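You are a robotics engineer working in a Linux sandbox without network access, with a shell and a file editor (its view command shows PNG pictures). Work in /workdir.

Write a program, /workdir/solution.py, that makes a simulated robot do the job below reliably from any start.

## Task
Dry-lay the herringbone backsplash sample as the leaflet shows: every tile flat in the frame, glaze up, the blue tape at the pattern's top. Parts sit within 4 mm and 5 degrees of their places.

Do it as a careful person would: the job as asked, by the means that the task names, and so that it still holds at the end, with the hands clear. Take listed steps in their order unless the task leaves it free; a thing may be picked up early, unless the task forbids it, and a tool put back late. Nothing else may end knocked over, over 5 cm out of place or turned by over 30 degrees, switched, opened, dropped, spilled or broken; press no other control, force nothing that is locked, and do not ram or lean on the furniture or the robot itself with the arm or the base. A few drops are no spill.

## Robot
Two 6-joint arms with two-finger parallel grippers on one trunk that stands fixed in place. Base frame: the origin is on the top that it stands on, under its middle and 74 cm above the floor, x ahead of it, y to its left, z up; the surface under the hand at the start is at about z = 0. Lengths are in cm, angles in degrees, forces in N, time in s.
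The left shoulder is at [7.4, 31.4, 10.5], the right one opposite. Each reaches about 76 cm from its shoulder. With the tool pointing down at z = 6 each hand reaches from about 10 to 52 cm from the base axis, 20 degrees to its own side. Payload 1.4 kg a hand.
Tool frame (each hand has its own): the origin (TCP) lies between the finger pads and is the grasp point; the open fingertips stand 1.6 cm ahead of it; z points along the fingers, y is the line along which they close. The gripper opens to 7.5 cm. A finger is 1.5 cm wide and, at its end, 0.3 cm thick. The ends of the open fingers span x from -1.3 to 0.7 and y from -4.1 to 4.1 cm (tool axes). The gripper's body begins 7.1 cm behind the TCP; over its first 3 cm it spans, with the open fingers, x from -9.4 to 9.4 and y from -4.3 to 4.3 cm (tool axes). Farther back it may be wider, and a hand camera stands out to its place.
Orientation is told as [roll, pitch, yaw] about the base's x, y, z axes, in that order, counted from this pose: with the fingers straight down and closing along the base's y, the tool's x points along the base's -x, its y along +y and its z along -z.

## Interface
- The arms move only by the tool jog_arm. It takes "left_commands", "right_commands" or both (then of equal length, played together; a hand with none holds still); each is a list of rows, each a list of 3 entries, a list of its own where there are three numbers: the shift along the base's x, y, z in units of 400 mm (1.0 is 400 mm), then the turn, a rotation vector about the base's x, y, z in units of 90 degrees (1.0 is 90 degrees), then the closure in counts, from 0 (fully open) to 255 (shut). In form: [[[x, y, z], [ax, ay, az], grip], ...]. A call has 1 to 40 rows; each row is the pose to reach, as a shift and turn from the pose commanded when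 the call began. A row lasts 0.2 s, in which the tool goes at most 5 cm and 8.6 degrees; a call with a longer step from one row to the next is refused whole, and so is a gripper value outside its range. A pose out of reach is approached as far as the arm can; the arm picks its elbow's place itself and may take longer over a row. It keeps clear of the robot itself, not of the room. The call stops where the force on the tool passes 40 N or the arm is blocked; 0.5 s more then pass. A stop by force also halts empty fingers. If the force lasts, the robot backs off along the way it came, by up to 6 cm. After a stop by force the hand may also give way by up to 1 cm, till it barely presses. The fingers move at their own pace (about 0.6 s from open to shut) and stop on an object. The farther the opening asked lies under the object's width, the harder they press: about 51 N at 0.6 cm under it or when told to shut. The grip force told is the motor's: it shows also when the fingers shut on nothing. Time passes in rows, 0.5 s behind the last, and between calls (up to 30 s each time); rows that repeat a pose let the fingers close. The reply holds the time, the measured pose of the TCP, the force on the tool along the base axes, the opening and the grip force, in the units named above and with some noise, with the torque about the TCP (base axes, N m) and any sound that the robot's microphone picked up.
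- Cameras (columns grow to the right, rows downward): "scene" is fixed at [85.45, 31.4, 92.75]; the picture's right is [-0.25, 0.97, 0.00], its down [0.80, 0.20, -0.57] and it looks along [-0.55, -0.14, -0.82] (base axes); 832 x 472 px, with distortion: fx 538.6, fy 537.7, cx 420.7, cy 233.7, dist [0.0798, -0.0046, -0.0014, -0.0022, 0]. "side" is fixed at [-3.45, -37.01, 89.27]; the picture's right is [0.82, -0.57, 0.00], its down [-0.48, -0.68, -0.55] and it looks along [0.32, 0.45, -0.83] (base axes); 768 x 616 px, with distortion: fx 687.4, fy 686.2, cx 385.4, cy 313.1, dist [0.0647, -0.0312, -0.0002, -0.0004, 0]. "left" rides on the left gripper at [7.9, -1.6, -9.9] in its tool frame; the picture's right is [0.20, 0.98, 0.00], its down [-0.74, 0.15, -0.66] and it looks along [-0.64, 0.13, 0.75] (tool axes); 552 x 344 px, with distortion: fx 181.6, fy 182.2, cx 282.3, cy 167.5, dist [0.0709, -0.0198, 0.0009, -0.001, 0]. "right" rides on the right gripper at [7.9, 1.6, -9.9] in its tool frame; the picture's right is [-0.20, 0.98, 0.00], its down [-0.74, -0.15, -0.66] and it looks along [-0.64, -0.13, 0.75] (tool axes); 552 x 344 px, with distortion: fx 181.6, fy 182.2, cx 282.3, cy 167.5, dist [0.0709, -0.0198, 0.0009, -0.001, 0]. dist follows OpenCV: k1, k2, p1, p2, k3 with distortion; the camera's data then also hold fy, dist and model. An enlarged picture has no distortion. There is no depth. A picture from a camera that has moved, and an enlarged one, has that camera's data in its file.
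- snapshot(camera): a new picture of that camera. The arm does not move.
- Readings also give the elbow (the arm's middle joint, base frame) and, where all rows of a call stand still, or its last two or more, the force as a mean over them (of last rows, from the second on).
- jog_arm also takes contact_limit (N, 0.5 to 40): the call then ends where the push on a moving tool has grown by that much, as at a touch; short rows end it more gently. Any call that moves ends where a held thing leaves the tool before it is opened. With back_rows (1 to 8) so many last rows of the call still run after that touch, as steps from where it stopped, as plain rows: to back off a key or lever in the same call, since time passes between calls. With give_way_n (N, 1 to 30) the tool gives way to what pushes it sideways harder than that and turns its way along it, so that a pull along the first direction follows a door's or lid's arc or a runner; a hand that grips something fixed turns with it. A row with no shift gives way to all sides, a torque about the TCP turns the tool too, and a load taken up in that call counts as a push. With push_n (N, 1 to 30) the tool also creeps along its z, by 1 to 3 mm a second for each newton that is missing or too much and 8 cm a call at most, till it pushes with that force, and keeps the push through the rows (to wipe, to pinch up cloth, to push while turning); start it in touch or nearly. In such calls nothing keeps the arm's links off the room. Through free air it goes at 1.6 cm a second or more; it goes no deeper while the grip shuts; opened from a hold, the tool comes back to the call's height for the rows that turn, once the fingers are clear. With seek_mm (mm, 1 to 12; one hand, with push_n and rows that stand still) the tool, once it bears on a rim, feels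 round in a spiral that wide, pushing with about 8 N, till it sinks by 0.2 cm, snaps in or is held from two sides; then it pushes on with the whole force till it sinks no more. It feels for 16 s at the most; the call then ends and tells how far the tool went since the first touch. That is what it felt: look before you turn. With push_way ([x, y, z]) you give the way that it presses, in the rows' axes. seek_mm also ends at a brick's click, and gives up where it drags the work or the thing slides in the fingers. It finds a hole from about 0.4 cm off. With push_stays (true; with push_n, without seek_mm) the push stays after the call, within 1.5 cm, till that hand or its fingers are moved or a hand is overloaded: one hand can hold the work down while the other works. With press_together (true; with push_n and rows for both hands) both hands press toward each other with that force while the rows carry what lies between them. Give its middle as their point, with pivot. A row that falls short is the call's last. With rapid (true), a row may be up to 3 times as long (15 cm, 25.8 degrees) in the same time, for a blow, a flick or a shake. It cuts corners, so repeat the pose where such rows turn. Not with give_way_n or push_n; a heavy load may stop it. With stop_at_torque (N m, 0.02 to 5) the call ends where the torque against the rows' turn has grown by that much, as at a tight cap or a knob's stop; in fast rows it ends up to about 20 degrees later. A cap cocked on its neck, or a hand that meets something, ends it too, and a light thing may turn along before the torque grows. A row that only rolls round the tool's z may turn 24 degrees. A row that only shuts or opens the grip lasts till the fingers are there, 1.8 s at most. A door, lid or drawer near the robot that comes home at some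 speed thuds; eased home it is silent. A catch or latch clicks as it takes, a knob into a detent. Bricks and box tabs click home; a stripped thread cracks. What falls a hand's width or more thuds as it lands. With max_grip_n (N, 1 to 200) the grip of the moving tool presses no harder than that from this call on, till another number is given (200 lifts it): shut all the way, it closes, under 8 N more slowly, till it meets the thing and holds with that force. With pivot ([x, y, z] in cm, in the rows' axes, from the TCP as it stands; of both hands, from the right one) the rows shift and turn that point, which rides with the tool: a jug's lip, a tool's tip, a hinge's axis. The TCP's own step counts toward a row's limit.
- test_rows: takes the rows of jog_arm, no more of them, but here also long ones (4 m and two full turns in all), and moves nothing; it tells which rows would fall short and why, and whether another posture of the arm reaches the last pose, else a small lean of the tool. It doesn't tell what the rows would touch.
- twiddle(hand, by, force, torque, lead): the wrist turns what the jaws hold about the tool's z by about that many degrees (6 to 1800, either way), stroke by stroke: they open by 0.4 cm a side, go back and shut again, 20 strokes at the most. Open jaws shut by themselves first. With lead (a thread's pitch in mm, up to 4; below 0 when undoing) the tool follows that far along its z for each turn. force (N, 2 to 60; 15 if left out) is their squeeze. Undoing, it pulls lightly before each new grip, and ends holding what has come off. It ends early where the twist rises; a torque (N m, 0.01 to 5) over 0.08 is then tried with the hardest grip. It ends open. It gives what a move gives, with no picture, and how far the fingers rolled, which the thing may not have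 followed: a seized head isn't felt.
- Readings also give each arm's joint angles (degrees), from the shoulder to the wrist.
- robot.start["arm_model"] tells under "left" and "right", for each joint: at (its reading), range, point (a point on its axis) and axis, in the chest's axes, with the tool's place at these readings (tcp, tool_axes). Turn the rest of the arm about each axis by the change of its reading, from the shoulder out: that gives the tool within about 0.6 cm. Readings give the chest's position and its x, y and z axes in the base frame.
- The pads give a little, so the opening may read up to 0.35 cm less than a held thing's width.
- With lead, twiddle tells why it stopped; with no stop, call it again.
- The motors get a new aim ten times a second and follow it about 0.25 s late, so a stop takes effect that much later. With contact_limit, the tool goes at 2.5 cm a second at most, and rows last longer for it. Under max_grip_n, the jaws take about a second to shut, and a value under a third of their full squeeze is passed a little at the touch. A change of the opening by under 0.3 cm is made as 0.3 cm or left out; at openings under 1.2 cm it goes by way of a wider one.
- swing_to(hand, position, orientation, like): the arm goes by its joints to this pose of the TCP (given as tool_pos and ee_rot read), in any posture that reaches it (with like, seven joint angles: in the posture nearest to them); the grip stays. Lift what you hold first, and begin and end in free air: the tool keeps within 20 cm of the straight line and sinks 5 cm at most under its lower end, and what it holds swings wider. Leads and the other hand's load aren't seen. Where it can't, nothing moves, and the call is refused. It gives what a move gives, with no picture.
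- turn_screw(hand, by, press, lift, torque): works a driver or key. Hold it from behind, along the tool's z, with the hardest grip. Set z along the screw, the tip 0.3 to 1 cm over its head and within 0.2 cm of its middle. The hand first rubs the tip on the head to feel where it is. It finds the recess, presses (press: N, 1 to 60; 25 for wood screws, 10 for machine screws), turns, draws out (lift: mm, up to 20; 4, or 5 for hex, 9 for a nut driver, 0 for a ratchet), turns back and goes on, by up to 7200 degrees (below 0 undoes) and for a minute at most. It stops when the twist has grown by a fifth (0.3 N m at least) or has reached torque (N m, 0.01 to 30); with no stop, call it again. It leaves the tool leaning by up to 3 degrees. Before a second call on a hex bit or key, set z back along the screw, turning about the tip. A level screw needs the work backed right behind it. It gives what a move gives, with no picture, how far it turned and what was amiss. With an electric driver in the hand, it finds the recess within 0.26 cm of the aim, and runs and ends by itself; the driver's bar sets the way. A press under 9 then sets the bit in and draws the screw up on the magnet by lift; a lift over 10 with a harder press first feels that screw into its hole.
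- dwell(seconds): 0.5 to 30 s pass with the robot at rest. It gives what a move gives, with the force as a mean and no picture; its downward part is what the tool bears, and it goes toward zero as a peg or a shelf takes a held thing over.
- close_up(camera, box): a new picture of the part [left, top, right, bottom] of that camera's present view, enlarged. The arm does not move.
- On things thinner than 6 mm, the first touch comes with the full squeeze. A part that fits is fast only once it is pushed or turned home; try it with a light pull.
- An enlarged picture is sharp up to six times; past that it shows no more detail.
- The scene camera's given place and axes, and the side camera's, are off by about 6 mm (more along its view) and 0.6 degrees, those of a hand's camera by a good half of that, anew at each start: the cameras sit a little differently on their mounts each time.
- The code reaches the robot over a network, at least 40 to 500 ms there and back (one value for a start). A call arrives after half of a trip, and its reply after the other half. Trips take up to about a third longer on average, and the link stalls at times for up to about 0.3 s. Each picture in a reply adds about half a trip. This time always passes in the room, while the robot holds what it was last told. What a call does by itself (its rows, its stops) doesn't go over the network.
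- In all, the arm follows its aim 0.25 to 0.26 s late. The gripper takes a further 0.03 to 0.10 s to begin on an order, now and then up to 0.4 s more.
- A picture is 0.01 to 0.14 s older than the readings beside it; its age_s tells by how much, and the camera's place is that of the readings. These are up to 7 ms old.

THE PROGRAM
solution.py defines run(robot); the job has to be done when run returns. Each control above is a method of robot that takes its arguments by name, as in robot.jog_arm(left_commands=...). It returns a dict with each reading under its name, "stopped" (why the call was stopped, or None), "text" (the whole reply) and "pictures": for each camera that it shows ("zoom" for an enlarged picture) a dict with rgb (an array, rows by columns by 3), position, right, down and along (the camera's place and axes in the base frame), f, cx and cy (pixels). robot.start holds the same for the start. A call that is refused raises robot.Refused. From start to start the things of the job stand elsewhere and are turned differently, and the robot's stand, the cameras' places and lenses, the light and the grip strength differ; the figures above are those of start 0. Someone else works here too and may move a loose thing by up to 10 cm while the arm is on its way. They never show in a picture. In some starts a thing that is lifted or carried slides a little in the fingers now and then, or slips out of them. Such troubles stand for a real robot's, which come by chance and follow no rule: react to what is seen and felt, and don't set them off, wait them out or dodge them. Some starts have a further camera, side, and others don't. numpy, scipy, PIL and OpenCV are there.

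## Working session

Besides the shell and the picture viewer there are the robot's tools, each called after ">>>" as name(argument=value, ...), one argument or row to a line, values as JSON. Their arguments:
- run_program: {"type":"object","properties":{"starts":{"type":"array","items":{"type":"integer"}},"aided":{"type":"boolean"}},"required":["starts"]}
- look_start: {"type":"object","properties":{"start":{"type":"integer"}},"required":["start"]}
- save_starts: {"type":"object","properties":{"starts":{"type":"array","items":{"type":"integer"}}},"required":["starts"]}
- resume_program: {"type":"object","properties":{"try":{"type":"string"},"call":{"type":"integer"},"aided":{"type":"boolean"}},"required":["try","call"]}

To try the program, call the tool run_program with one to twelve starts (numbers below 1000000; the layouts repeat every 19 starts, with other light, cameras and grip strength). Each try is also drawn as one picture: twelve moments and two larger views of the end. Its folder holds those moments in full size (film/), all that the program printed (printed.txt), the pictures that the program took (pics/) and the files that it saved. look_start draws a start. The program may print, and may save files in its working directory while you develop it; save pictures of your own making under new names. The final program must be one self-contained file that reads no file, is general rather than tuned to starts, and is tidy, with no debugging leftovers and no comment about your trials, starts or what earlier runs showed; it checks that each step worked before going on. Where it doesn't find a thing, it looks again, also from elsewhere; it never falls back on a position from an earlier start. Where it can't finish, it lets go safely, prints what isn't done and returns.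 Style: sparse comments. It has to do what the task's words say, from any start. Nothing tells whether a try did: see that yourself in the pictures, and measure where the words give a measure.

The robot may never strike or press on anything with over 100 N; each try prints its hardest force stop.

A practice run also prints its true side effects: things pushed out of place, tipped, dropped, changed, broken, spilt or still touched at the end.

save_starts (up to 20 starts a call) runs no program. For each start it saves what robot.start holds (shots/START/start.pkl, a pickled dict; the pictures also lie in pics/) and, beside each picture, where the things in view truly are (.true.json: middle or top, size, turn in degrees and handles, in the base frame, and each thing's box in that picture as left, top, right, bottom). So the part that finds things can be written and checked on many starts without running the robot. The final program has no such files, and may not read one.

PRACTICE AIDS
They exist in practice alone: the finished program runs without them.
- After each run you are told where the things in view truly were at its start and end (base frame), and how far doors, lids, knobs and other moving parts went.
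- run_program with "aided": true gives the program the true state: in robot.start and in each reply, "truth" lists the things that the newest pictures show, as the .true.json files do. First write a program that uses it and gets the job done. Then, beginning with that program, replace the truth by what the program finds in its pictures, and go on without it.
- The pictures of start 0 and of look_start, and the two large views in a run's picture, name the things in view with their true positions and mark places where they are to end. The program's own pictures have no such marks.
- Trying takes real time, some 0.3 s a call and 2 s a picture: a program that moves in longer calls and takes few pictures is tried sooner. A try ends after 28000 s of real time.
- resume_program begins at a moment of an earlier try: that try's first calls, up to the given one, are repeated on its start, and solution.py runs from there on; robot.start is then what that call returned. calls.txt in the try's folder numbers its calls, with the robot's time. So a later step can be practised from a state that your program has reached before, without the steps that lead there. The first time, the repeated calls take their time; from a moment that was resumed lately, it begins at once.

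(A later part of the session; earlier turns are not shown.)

View /workdir/viz/z.png

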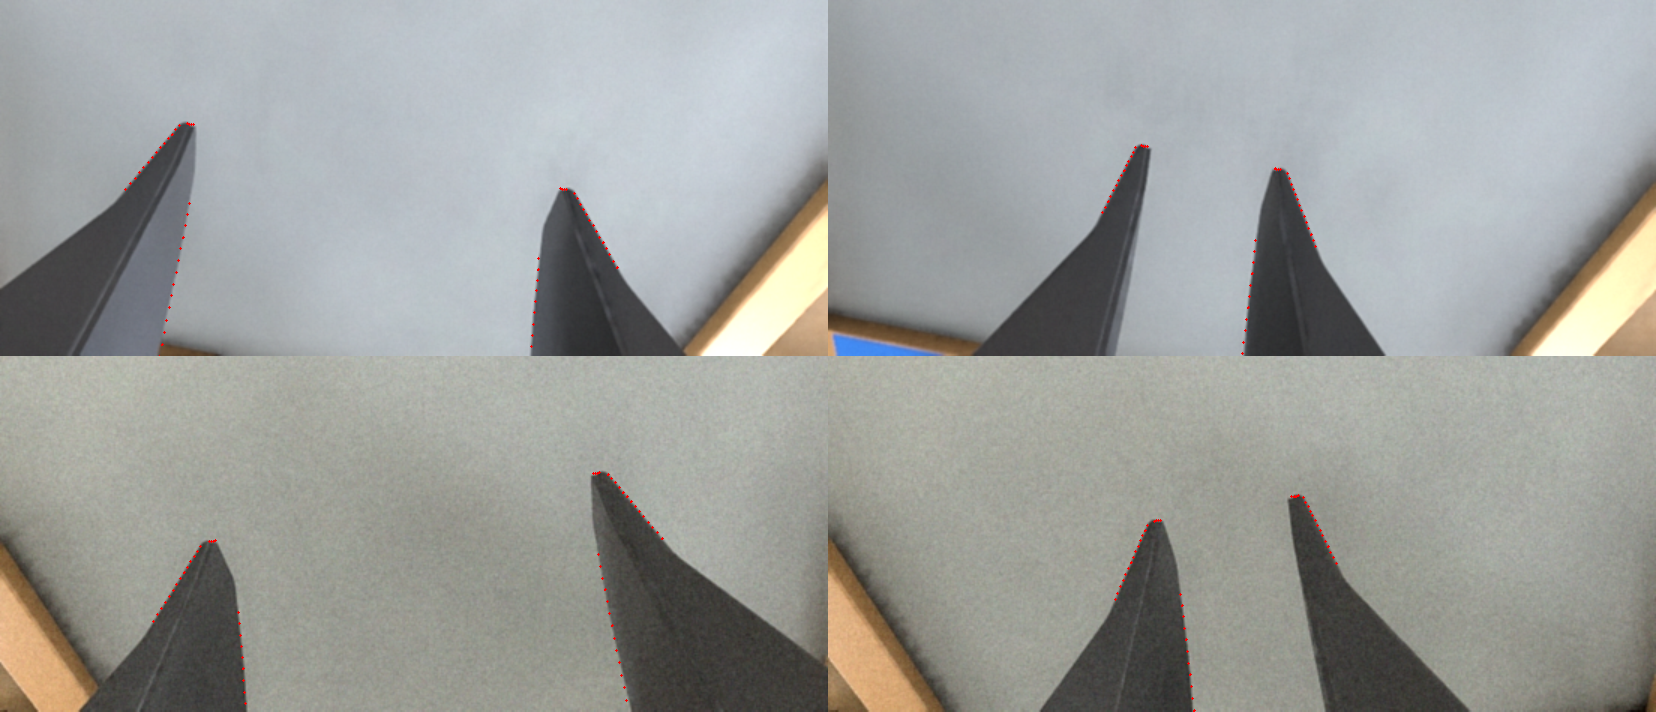

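```bash
cd /workdir && ls && cat vis.py && cat dev2.py
```

```text
cal0.py
cal1.py
cal2.py
cal2b.py
cal3.py
cal4.py
dev.py
dev2.py
pics
runs
shots
solution.py
start0
t_det.py
t_mount.py
vis.py
viz
import numpy as np, cv2
from scipy.spatial.transform import Rotation as Rot
from scipy.ndimage import gaussian_filter1d
def T_of(R,p):
    T=np.eye(4); T[:3,:3]=R; T[:3,3]=p; return T
def inv(T): return T_of(T[:3,:3].T,-T[:3,:3].T@T[:3,3])
def ap(T,P): return np.asarray(P,float)@T[:3,:3].T+T[:3,3]
def rot(v): return cv2.Rodrigues(np.asarray(v,float))[0]
def rvec(R): return Rot.from_matrix(R).as_rotvec()
def nudge(T,x): return T_of(rot(x[3:6])@T[:3,:3],T[:3,3]+x[:3])
def diff(A,B): return np.r_[A[:3,3]-B[:3,3],rvec(A[:3,:3]@B[:3,:3].T)]
def planar(x,y,z,a): return T_of(rot([0,0,np.radians(a)]),[x,y,z])
def yaw_of(T): return np.degrees(np.arctan2(T[1,0],T[0,0]))
R0=np.diag([-1.,1,-1])
def rpy(a): return Rot.from_euler('xyz',a,degrees=True).as_matrix()@R0
class Pic:
    def __init__(s,p):
        rgb=p['rgb']; s.f=p['f']; s.c=np.array([p['cx'],p['cy']])-.5
        if 'dist' in p:
            K=np.array([[p['f'],0,p['cx']],[0,p['fy'],p['cy']],[0,0,1]]); K2=K.copy(); K2[1,1]=p['f']
            rgb=cv2.undistort(rgb,K,np.array(p['dist'],float),None,K2)
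        s.rgb=rgb; s.im=rgb.astype(np.float32)
        u,_,v=np.linalg.svd(np.c_[p['right'],p['down'],p['along']])
        s.T=T_of(u@v,p['position']); s.h,s.w=s.rgb.shape[:2]; s.mask=None
    def proj(s,Pc): return Pc[...,:2]/np.maximum(Pc[...,2:],1e-3)*s.f+s.c
    def ray(s,uv):
        n=(np.asarray(uv,float)-s.c)/s.f
        return np.concatenate([n,np.ones_like(n[...,:1])],-1)
D=5/2**.5
CELLS={
'pent':('teal',[(5.5,0),(6,0),(6,1.5),(5.5,2),(4.5,1)]),
'TL':('teal',[(0,0),(1.5,0),(0,1.5)]),
'wtri':('white',[(3.5,0),(5.5,0),(4.5,1)]),
'R1':('teal',[(6,1.5),(6,3.5),(5.5,4),(4.5,3)]),
'L1':('teal',[(1.5,0),(2.5,1),(0,3.5),(0,1.5)]),
'W1':('white',[(1.5,0),(3.5,0),(5.5,2),(4.5,3)]),
'R2':('teal',[(6,3.5),(6,5.5),(5.5,6),(4.5,5)]),
'L2':('teal',[(1.5,2),(2.5,3),(0,5.5),(0,3.5)]),
'W2':('white',[(2.5,1),(5.5,4),(4.5,5),(1.5,2)]),
'W4':('white',[(2.5,5),(4.5,7),(2.5,7),(1.5,6)]),
'L3':('teal',[(1.5,4),(2.5,5),(0.5,7),(0,7),(0,5.5)]),
'W3':('white',[(2.5,3),(5.5,6),(4.5,7),(1.5,4)]),
'stri':('teal',[(1.5,6),(2.5,7),(0.5,7)]),
'BR':('teal',[(6,5.5),(6,7),(4.5,7)])}
def normals(P):
    e=np.roll(P,-1,0)-P; e/=np.linalg.norm(e,axis=1)[:,None]
    return np.c_[-e[:,1],e[:,0]]
def inset(P,by):
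    n=normals(P); c=(n*P).sum(1)+by
    return np.array([np.linalg.solve([n[i-1],n[i]],[c[i-1],c[i]]) for i in range(len(P))])
def outline(cell):
    P=np.array([((u-3)*D,(3.5-v)*D) for u,v in cell[::-1]])
    n=normals(P)
    return inset(P,np.where(np.abs(n).max(1)>.9,.06,.1))
POLY={k:outline(v[1]) for k,v in CELLS.items()}
def search(pic,T,P,Dn,Tn,W,reach):
    """P points, Dn inward dirs, Tn tangents in camera-from-object T."""
    Pc=ap(T,P); uv=pic.proj(Pc)
    t=pic.proj(ap(T,P+.01*Tn))-uv; t/=np.linalg.norm(t,axis=1)[:,None]+1e-12
    n=np.c_[-t[:,1],t[:,0]]
    n*=np.sign(((pic.proj(ap(T,P+.01*Dn))-uv)*n).sum(1))[:,None]
    ok=(Pc[:,2]>3)&(uv>4).all(1)&(uv<[pic.w-5,pic.h-5]).all(1)
    if pic.mask is not None:
        q=np.clip(uv,0,[pic.w-1,pic.h-1]).astype(int); ok&=pic.mask[q[:,1],q[:,0]]==0
    idx=np.nonzero(ok)[0]
    if not len(idx): return idx,np.zeros((0,2)),np.zeros((0,2)),np.zeros(0)
    uv,t,n,W=uv[idx],t[idx],n[idx],W[idx]
    s=np.arange(-reach-3,reach+3.01,.5)
    prof=0
    for k in (-1.5,-.5,.5,1.5):
        g=(uv[:,None]+k*t[:,None]+s[None,:,None]*n[:,None]).astype(np.float32)
        prof=prof+cv2.remap(pic.im,g[...,0],g[...,1],cv2.INTER_LINEAR,borderMode=cv2.BORDER_REPLICATE)/4
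    f=(prof*W[:,None]).sum(2)
    d=gaussian_filter1d(f,1.4,axis=1,order=1,mode='nearest')*2
    sc=d*np.exp(-.5*(s/(reach*1.2))**2)
    peak=np.zeros_like(d,bool); peak[:,6:-6]=(d[:,6:-6]>=d[:,5:-7])&(d[:,6:-6]>d[:,7:-5])
    sc=np.where(peak,sc,0); j=np.clip(sc.argmax(1),1,len(s)-2); r=np.arange(len(j))
    a,b,c=d[r,j-1],d[r,j],d[r,j+1]
    off=s[j]+.25*(a-c)/np.minimum(a-2*b+c,-1e-6)
    good=(sc[r,j]>0)&(b>2.5)
    return idx[good],(uv+off[:,None]*n)[good],n[good],b[good]
def area_centre(P):
    Q=np.roll(P,-1,0); c=P[:,0]*Q[:,1]-P[:,1]*Q[:,0]
    return abs(c.sum())/2,((P+Q)*c[:,None]).sum(0)/(3*c.sum())
ANG=np.radians(np.arange(0,360,2.)); DIRS=np.c_[np.cos(ANG),np.sin(ANG)]
CEN={k:area_centre(P)[1] for k,P in POLY.items()}
LOC={k:P-CEN[k] for k,P in POLY.items()}
KINDS=['pent','TL','wtri','R1','L1','W1','W2','W4','L3','stri']
SUP={k:np.array([np.roll((LOC[k]@DIRS.T).max(0),i) for i in range(180)]) for k in KINDS}
def to_plane(pic,T,uv,z):
    r=pic.ray(uv)@T[:3,:3].T
    return T[:3,3]+r*((z-T[2,3])/np.minimum(r[:,2],-.05))[:,None]
def blobs(pic,T,colour,z=1.9):
    im=cv2.GaussianBlur(pic.im,(0,0),.7); R,G,B=im[...,0],im[...,1],im[...,2]
    if colour=='teal': f=np.where(B-G<.6*(G-R)+6,(G-R)/(G+R+30),0); levels=(.06,.1,.15,.2)
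    elif colour=='blue': f=np.where(B-G>.35*(B-R),(B-R)/(B+R+30),0); levels=(.1,.16,.24)
    else: f=np.where(np.abs(R-B)<.3*G,B,0); levels=(70,85,100,115,135,155,180,205,230)
    for lv in levels:
        m=(f>lv).astype(np.uint8)
        if pic.mask is not None: m[pic.mask>0]=0
        for c in cv2.findContours(m,cv2.RETR_LIST,cv2.CHAIN_APPROX_SIMPLE)[0]:
            a=cv2.contourArea(c)
            if a<20: continue
            h=cv2.convexHull(c)[:,0].astype(float)
            if h.min()<1 or (h>[pic.w-2,pic.h-2]).any(): continue
            full=a/cv2.contourArea(h.astype(np.float32))
            h=cv2.convexHull((h[:,None]+[[.5,0],[-.5,0],[0,.5],[0,-.5]]).reshape(-1,2).astype(np.float32))[:,0]
            yield to_plane(pic,T,h,z)[:,:2],full
def find_tiles(pic,T,z=1.9):
    out=[]
    for colour in ('teal','white'):
        for P,full in blobs(pic,T,colour,z):
            a,c=area_centre(P)
            if not 6<a<90 or full<.8: continue
            h=((P-c)@DIRS.T).max(0); fits={}
            for k in KINDS:
                if CELLS[k][0]==colour:
                    e=np.sqrt(((SUP[k]-h)**2).mean(1)); fits[k]=(e.min(),2.*e.argmin())
            k=min(fits,key=fits.get)
            if fits[k][0]<.55: out.append(dict(kind=k,colour=colour,err=fits[k][0],xy=c,yaw=fits[k][1],fits=fits,area=a))
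    keep=[]
    for o in sorted(out,key=lambda o:o['err']):
        if all(np.linalg.norm(o['xy']-q['xy'])>2.2 for q in keep): keep.append(o)
    return keep
def mount(side):
    s=1 if side=='left' else -1
    u,_,v=np.linalg.svd(np.array([[.2028*s,-.7388,-.6427],[.9792,.1531*s,.1332*s],[0,-.6564,.7544]]))
    return T_of(u@v,[7.9,-1.65*s,-9.95])
def hull_mask(pic,T,parts,grow=0):
    m=np.zeros((pic.h,pic.w),np.uint8)
    for P in parts:
        Pc=ap(T,P); Pc[:,2]=np.maximum(Pc[:,2],.5)
        cv2.fillConvexPoly(m,cv2.convexHull(np.clip(pic.proj(Pc),-2e4,2e4).astype(np.int32)),1)
    k=int(round(grow))
    return cv2.dilate(m,cv2.getStructuringElement(cv2.MORPH_ELLIPSE,(2*k+1,2*k+1))) if k else m
def hand_parts(gap):
    parts=[[(x,y,z) for x in (-4,3.2) for y in (-5.2,5.2) for z in (-7,-10)]]
    for s in (-1,1):
        ring=lambda z,w,t:[(x,s*(gap/2+y),z) for x in (-w,w) for y in (0,t)]
        parts+=[ring(1.65,.3,.35)+ring(-1,.9,.8),ring(-1,.9,.8)+ring(-5.5,2.2,2.4)+ring(-7.5,2.2,1.5)]
    return [np.array(p,float) for p in parts]
WT={'teal':np.array([-.7,.7,0]),'white':np.array([0,0,.8])}
def seg(a,b,dn,w,step=.5,m=.4):
    a,b=np.array(a,float),np.array(b,float); L=np.linalg.norm(b-a); t=(b-a)/L
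    k=np.linspace(m,L-m,max(2,int(L/step)))
    return np.c_[a+k[:,None]*t,np.tile(np.r_[dn,t,w],(len(k),1))]
def tile_edges(k):
    P=LOC[k]; N=normals(P)
    return np.concatenate([seg([*P[i],0],[*P[(i+1)%len(P)],0],[*N[i],0],WT[CELLS[k][0]],.3,.3) for i in range(len(P))])
TE={k:tile_edges(k) for k in LOC}
def frame_edges():
    E=[];lab=[]
    ox,oy,ix,iy=12.5,14.25,10.7,12.45
    blue=[-.7,0,.7]; lum=[.8,.4,0]; wood=[.7,0,-.7]
    def add(l,*a): E.append(seg(*a)); lab.extend([l]*len(E[-1]))
    add(0,(-10,oy,0),(10,oy,0),(0,-1,0),blue); add(1,(-10,iy,0),(10,iy,0),(0,1,0),blue)
    for s in (-1,1):
        add(2,(s*ox,-oy,0),(s*ox,oy,0),(-s,0,0),lum); add(3,(s*ix,-iy,0),(s*ix,iy,0),(s,0,0),lum)
        add(4,(s*ix,-iy,-1),(s*ix,iy,-1),(s,0,0),wood); add(5,(-ix,s*iy,-1),(ix,s*iy,-1),(0,s,0),wood)
        add(6,(s*10.1,iy,0),(s*10.1,oy,0),(-s,0,0),blue,.3,.3)
    add(7,(-ox,-oy,0),(ox,-oy,0),(0,1,0),lum); add(8,(-ix,-iy,0),(ix,-iy,0),(0,-1,0),lum)
    return np.concatenate(E),np.array(lab)
FE,FLAB=frame_edges()
def jac(pic,Tc,Tb,P,m,n):
    """residual and its derivative by the body's shift and turn about the world origin"""
    Pw=ap(Tb,P); Pc=ap(inv(Tc),Pw)
    r=((pic.proj(Pc)-m)*n).sum(1)
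    g=np.c_[n,-(n*Pc[:,:2]).sum(1)/Pc[:,2]]*(pic.f/Pc[:,2:])@Tc[:3,:3].T
    return r,g,Pw
def truth_pose(t,k):
    a=t['yaw']+{'teal':315,'white':225}[CELLS[k][0]]
    if k=='TL': a=t['yaw']+TLOFF
    T=planar(0,0,0,a); L=ap(T,np.c_[LOC[k],np.zeros(len(LOC[k]))])
    Y=planar(0,0,0,t['yaw']); q=ap(inv(Y),L); c=ap(Y,(q.max(0)+q.min(0))/2)
    return planar(t['centre'][0]-c[0],t['centre'][1]-c[1],t['centre'][2]+.5,a)
TLOFF=315
J6=[0,1,3,4,5,6]
class Kin:
    def __init__(s,m,chest=(0,0,10.5)):
        s.q0=np.radians(m['at'])[J6]; s.lim=np.radians(m['range'])[J6]
        s.ax=np.array(m['axis'],float)[J6]; s.ax/=np.linalg.norm(s.ax,axis=1)[:,None]
        s.pt=np.array(m['point'],float)[J6]+chest
        u,_,v=np.linalg.svd(np.array(m['tool_axes'],float).T); s.T0=T_of(u@v,np.array(m['tcp'])+chest)
    def fk(s,q):
        G=np.eye(4); A=[];P=[]
        for a,p,d in zip(s.ax,s.pt,q-s.q0):
            A.append(G[:3,:3]@a); P.append(ap(G,p)); R=rot(a*d); G=G@T_of(R,p-R@p)
        return G@s.T0,np.array(A),np.array(P)
    def jac(s,q):
        T,A,P=s.fk(q); return T,np.r_[np.cross(A,T[:3,3]-P).T,A.T]
    def ik(s,T,q):
        for _ in range(8):
            F,J=s.jac(q); q=q+np.linalg.lstsq(J,diff(T,F),rcond=None)[0]
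        return q
import numpy as np, cv2, pickle, time, os
from scipy.spatial.transform import Rotation as Rot
R0=np.diag([-1.,1,-1])
def rpy(a): return Rot.from_euler('xyz',a,degrees=True).as_matrix()@R0
class Arm:
    def __init__(s,robot,side):
        s.robot,s.side=robot,side; s.r=robot.start
        s.p=np.array(s.r[side+'_tool_pos'],float); s.R=rpy(s.r[side+'_ee_rot']); s.g=0
    def go(s,p=None,e=None,g=None,hold=0,step=4.,R=None,**kw):
        p=s.p if p is None else np.array(p,float)
        R=(s.R if e is None else rpy(e)) if R is None else R
        s.g=s.g if g is None else g
        sh=p-s.p; rv=Rot.from_matrix(R@s.R.T).as_rotvec(degrees=True)
        n=int(max(1,np.ceil(np.linalg.norm(sh)/step),np.ceil(np.linalg.norm(rv)/8)))
        rows=[[list(sh*(i+1)/n/40),list(rv*(i+1)/n/90),s.g] for i in range(n)]
        rows+=[rows[-1]]*hold
        s.r=r=s.robot.jog_arm(**{s.side+'_commands':rows},**kw)
        s.p,s.R=p,R
        h=s.side
        s.short=any("out of reach" in k for k in r)
        if s.short: s.p=np.array(r[h+"_tool_pos"]); s.R=rpy(r[h+"_ee_rot"])
        return r
    def pic(s,box=None):
        if box is None: p=s.robot.snapshot(camera=s.side)['pictures'][s.side]
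        else: p=s.robot.close_up(camera=s.side,box=box)['pictures']['zoom']
        return p
```

```bash
cd /workdir && cat cal2.py && cat cal4.py && cat t_det.py && cat solution.py
```

```text
from vis import *
from cal1 import measure,pnp
import pickle,sys
from scipy.optimize import least_squares
np.set_printoptions(precision=2,suppress=True,linewidth=190)
def regress(K,q):
    T,A,P=K.fk(q); g=np.array([0,0,-1.])
    tq=lambda j,pt: A[j]@np.cross(pt-P[j],g)/30
    hand=(T[:3,3]+P[4])/2
    return np.array([tq(1,P[2]),tq(1,P[3]),tq(1,hand),tq(2,P[3]),tq(2,hand),tq(3,hand)])
def model(K,x,q,read,sg):
    r=regress(K,q); d=x[:6].copy()
    d[1]+=x[12]*r[0]+x[13]*r[2]; d[2]+=x[14]*r[4]; d[3]+=x[15]*r[5]
    d+=x[16:22]*sg
    d[0]+=x[22]*q[0]; d[5]+=x[23]*q[5]; d[3]+=x[24]*(q[3]-1.25)
    return T_of(rot(x[28:31]),x[25:28])@K.fk(q+d)[0]@inv(K.fk(q)[0])@read@T_of(rot(x[9:12]),x[6:9])
SETS={'offs':list(range(12)),'+sag':list(range(16)),'+play':list(range(22)),'+scale':list(range(25)),'+base':list(range(16))+list(range(25,31)),'all':list(range(31))}
SIG=np.r_[[.05]*6,[.4]*3,[.008]*3,[.03]*4,[.01]*6,[.02]*3,[.3]*3,[.005]*3]
for s in sys.argv[1:]:
    d=pickle.load(open(f'runs/006_start{s}/log.pkl','rb')); c=pickle.load(open(f'viz/cal{s}.pkl','rb'))
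    for side in ('left','right'):
        K=Kin(d['model'][side]); M=mount(side)
        I=[i for i,r in enumerate(c['res']) if r['side']==side]; Rs=[c['res'][i] for i in I]
        Q=np.array([K.ik(r['read'],np.radians(r['q'])[J6]) for r in Rs]); SG=np.sign(np.diff(Q,axis=0,prepend=Q[:1]))
        def fit(free,good):
            def f(y):
                x=np.zeros(31); x[free]=y
                return np.r_[np.concatenate([diff(model(K,x,Q[i],Rs[i]['read'],SG[i]),Rs[i]['tool'])*[10,10,10,200,200,200] for i in good]),y/SIG[free]]
            o=least_squares(f,np.zeros(len(free)),loss='soft_l1',x_scale=SIG[free]); x=np.zeros(31); x[free]=o.x
            return x,np.array([diff(model(K,x,Q[i],Rs[i]['read'],SG[i]),Rs[i]['tool']) for i in good])
        good=[i for i,r in enumerate(Rs) if r['n']>200 and r['inl']>.8]
        x,e=fit(SETS['+sag'],good)
        for i,r in enumerate(Rs):
            pic=Pic(d['log'][I[i]]['pic']); pic.mask=hull_mask(pic,inv(M),hand_parts(7.5),10)
            r['tool'],r['H'],r['ms'],rs=pnp(pic,model(K,x,Q[i],r['read'],SG[i]),M,c['bodies']); r['n']=len(rs); r['inl']=(np.abs(rs)<1).mean()
        good=[i for i,r in enumerate(Rs) if r['n']>200 and r['inl']>.75 and np.sqrt(np.diag(np.linalg.inv(r['H']))[3:]).max()<.004]
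        print(s,side,len(good),len(Rs), 'ik-q',np.degrees(np.abs(Q-np.radians([r['q'] for r in Rs])[:,J6]).max(0)))
        for name,free in SETS.items():
            x,e=fit(free,good); rms=1.48*np.median(np.abs(e),0)
            print('  ',name.ljust(6),'mm',rms[:3]*10,'deg',np.degrees(rms[3:]),end=' ')
            print(*( ('\n       off',np.degrees(x[:6]),'mnt',x[6:9],np.degrees(x[9:12]),'sag',np.degrees(x[12:16]),'\n       play',np.degrees(x[16:22]),'sc',x[22:25]*100,'base',x[25:28],np.degrees(x[28:])) if name=='all' else ()))
    pickle.dump(c,open(f'viz/calb{s}.pkl','wb'))
from vis import *
import pickle,itertools
from scipy.optimize import least_squares
np.set_printoptions(precision=3,suppress=True,linewidth=190)
DK=[-.4,-.4,-.1]
def fing(gap,sh,camy):
    t0,t1,xa,xb,ze=sh; E=[]
    for s in (-1,1):
        y=s*gap/2
        E.append(seg((.6,y+s*t0,1.3),(.65,y+s*t1,-.9),(0,-s,0),DK,.15,0))
        if s*(y-camy)>1: E.append(seg((xa,y,.9),(xb,y,-1.6),(1,0,0),DK,.2,0))
        E.append(seg((.5,y+s*.08,ze),(.5,y+s*.2,ze),(0,0,-1),DK,.03,0))
    return np.concatenate(E)
sh=np.array([.3,.62,-1.2,-3.4,1.55])
def coarse(pic,M,gap):
    E=fing(gap,sh,M[1,3]); f=cv2.GaussianBlur(pic.im@np.array(DK,np.float32),(0,0),1.5); best=(-1e9,)
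    for d in itertools.product(np.arange(-.9,.91,.1),np.arange(-.9,.91,.1),(-.4,0,.4)):
        Mi=M@T_of(np.eye(3),d); C=inv(Mi); a=pic.proj(ap(C,E[:,:3]+.12*E[:,3:6])); b=pic.proj(ap(C,E[:,:3]-.12*E[:,3:6]))
        v=lambda q: f[np.clip(q[:,1].round().astype(int),0,pic.h-1),np.clip(q[:,0].round().astype(int),0,pic.w-1)]
        s=np.clip(v(a)-v(b),-20,20).sum()
        if s>best[0]: best=(s,Mi)
    return best[1]
G=[]
for s in (8,1,6):
    d=pickle.load(open(f'runs/004_start{s}/log.pkl','rb')); side=d['side']
    G.append([f'{s}{side}',side,[(Pic(l['zoom']),l['r'][side+'_finger_gap']) for l in d['log'] if 'zoom' in l][:6]])
for g in G: g.append(coarse(g[2][0][0],mount(g[1]),7.49))
for reach in (5,3,2,2):
    obs=[]
    for gi,(nm,side,pics,M) in enumerate(G):
        for pic,gap in pics:
            E=fing(gap,sh,mount(side)[1,3]); idx,m,n,w=search(pic,inv(M),E[:,:3],E[:,3:6],E[:,6:9],E[:,9:12],reach); obs.append((gi,pic,gap,idx,m,n))
    def f(x):
        r=[]
        for gi,pic,gap,idx,m,n in obs:
            M=nudge(mount(G[gi][1]),x[5+6*gi:11+6*gi]); E=fing(gap,np.r_[x[:4],1.55],mount(G[gi][1])[1,3])
            r.append(((pic.proj(ap(inv(M),E[idx,:3]))-m)*n).sum(1)) if len(E)>idx.max() else None
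        return np.r_[np.concatenate(r),x[5:]/np.tile([.3]*3+[.006]*3,len(G)),x[4]-1.55]
    import vis
    def seg(a,b,dn,w,step=.5,m=.4):
        a,b=np.array(a,float),np.array(b,float); t=(b-a)/np.linalg.norm(b-a); k=np.linspace(0,1,4 if step<.05 else 14)
        return np.c_[a+k[:,None]*(b-a),np.tile(np.r_[dn,t,w],(len(k),1))]
    if reach==5: continue
    o=least_squares(f,np.r_[sh,np.concatenate([diff(g[3],mount(g[1])) for g in G])],loss='cauchy',f_scale=.5)
    sh=o.x[:5]
    for gi,g in enumerate(G): g[3]=nudge(mount(g[1]),o.x[5+6*gi:11+6*gi])
    print(reach,sh,np.median(np.abs(o.fun)),(np.abs(o.fun)>1).mean())
ims=[]
for nm,side,pics,M in G:
    e=diff(M,mount(side)); 
    tw=lg=T_of(np.eye(3),[0,0,0]); dl=M@inv(mount(side))
    print(nm,'cam shift',e[:3],np.degrees(e[3:]),'as tool offset',dl[:3,3])
    for pic,gap in (pics[0],pics[4]):
        im=cv2.resize(np.clip(pic.im[110:,:,::-1]*2,0,255).astype(np.uint8),None,fx=1.5,fy=1.5)
        for q in (pic.proj(ap(inv(M),fing(gap,sh,mount(side)[1,3])[:,:3]))-[0,110]+.5)*1.5-.5: cv2.circle(im,tuple((q*8).astype(int)),8,(0,0,255),-1,shift=3)
        ims.append(im)
cv2.imwrite('viz/z.png',np.vstack([np.hstack(ims[i*2:i*2+2]) for i in (0,2)]))
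from vis import *
import pickle,json,glob
SZ={(6.1,4.8):'pent',(7.1,3.6):'TL',(7.2,4.8):'R1',(12.2,4.8):'L1',(14.7,4.8):'W1',(14.8,4.8):'W2',(9.7,4.8):'W4',(11.1,4.8):'L3'}
def kind(t):
    if 'tile' not in t['name'] or t['name'].startswith('tile'): return None
    if t['size'][:2]==[4.7,4.7]: return 'wtri' if 'white' in t['name'] else 'stri'
    return SZ[tuple(t['size'][:2])]
def truth(s):
    seen={}
    for f in sorted(glob.glob(f'shots/{s}/pics/*.true.json')):
        for t in json.load(open(f))['things']: seen[(t['name'],tuple(t['centre']))]=t
    return list(seen.values())
if __name__=='__main__':
    conv={}
    for s in range(19):
        d=pickle.load(open(f'shots/{s}/start.pkl','rb')); tr=[t for t in truth(s) if kind(t)]
        for cam in ('scene','side'):
            pic=Pic(d['pictures'][cam]); F=find_tiles(pic,pic.T)
            ok=bad=0; fp=[]
            for o in F:
                t=min(tr,key=lambda t:np.linalg.norm(o['xy']-t['centre'][:2]))
                if np.linalg.norm(o['xy']-t['centre'][:2])<3.5:
                    if kind(t)==o['kind']:
                        ok+=1
                        if t['tilt']==0 and o['err']<.2: conv.setdefault(o['kind'],[]).append(int((o['yaw']-t['yaw'])%360))
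                    else: bad+=1; fp.append((kind(t),o['kind'],round(o['err'],2)))
                elif -10<o['xy'][0]<62 and abs(o['xy'][1])<75: fp.append((o['kind'],o['xy'].round().tolist(),round(o['err'],2)))
            print(s,cam,np.round(pic.T[:3,3]),ok,bad,str(fp).replace('np.float64','')[:150])
    for k,v in conv.items(): print(k,np.percentile(v,[5,25,50,75,95]))
import numpy as np, cv2, pickle, time, os
from scipy.spatial.transform import Rotation as Rot
R0=np.diag([-1.,1,-1])
def rpy(a): return Rot.from_euler('xyz',a,degrees=True).as_matrix()@R0
class Arm:
    def __init__(s,robot,side):
        s.robot,s.side=robot,side; s.r=robot.start
        s.p=np.array(s.r[side+'_tool_pos'],float); s.R=rpy(s.r[side+'_ee_rot']); s.g=0
    def go(s,p=None,e=None,g=None,hold=0,step=4.,R=None,**kw):
        p=s.p if p is None else np.array(p,float)
        R=(s.R if e is None else rpy(e)) if R is None else R
        s.g=s.g if g is None else g
        sh=p-s.p; rv=Rot.from_matrix(R@s.R.T).as_rotvec(degrees=True)
        n=int(max(1,np.ceil(np.linalg.norm(sh)/step),np.ceil(np.linalg.norm(rv)/8)))
        rows=[[list(sh*(i+1)/n/40),list(rv*(i+1)/n/90),s.g] for i in range(n)]
        rows+=[rows[-1]]*hold
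        s.r=r=s.robot.jog_arm(**{s.side+'_commands':rows},**kw)
        s.p,s.R=p,R
        h=s.side
        s.short=any("out of reach" in k for k in r)
        if s.short: s.p=np.array(r[h+"_tool_pos"]); s.R=rpy(r[h+"_ee_rot"])
        return r
    def pic(s,box=None):
        if box is None: p=s.robot.snapshot(camera=s.side)['pictures'][s.side]
        else: p=s.robot.close_up(camera=s.side,box=box)['pictures']['zoom']
        return p
def run(robot):
    A=Arm(robot,'left'); B=Arm(robot,'right')
    B.go([24,-50,12],[0,0,0])
    S=robot.start['pictures']['scene']
    out={}
    p=np.array([32,4,20.]); v=p-S['position']; v/=np.linalg.norm(v)
    z=np.cross(v,[0,0,1.]); z/=np.linalg.norm(z)
    A.go([30,15,14],[0,0,-30]); A.go([30,12,20],[0,-40,-40])
    def shot(tag):
        d=np.array(A.r['left_tool_pos'])-rpy(A.r['left_ee_rot'])[:,2]*2-S['position']
        u=S['cx']+S['f']*(d@S['right'])/(d@S['along']); w=S['cy']+S['f']*(d@S['down'])/(d@S['along'])
        out[tag]=dict(pic=robot.close_up(camera='scene',box=[u-70,w-40,u+70,w+40])['pictures']['zoom'],r={k:x for k,x in A.r.items() if k not in('pictures','truth')},short=A.short)
    for tag,R in (('x',np.c_[v,np.cross(z,v),z]),('y',np.c_[np.cross(-v,z),-v,z]),('y2',np.c_[np.cross(v,z),v,z])):
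        A.go(p,R=R,g=0,hold=2); shot(tag)
        A.go(g=200,hold=2); shot(tag+'c')
        if tag=='y': A.go(p,R=np.c_[v,np.cross(z,v),z])
    pickle.dump(out,open('log.pkl','wb'))
```

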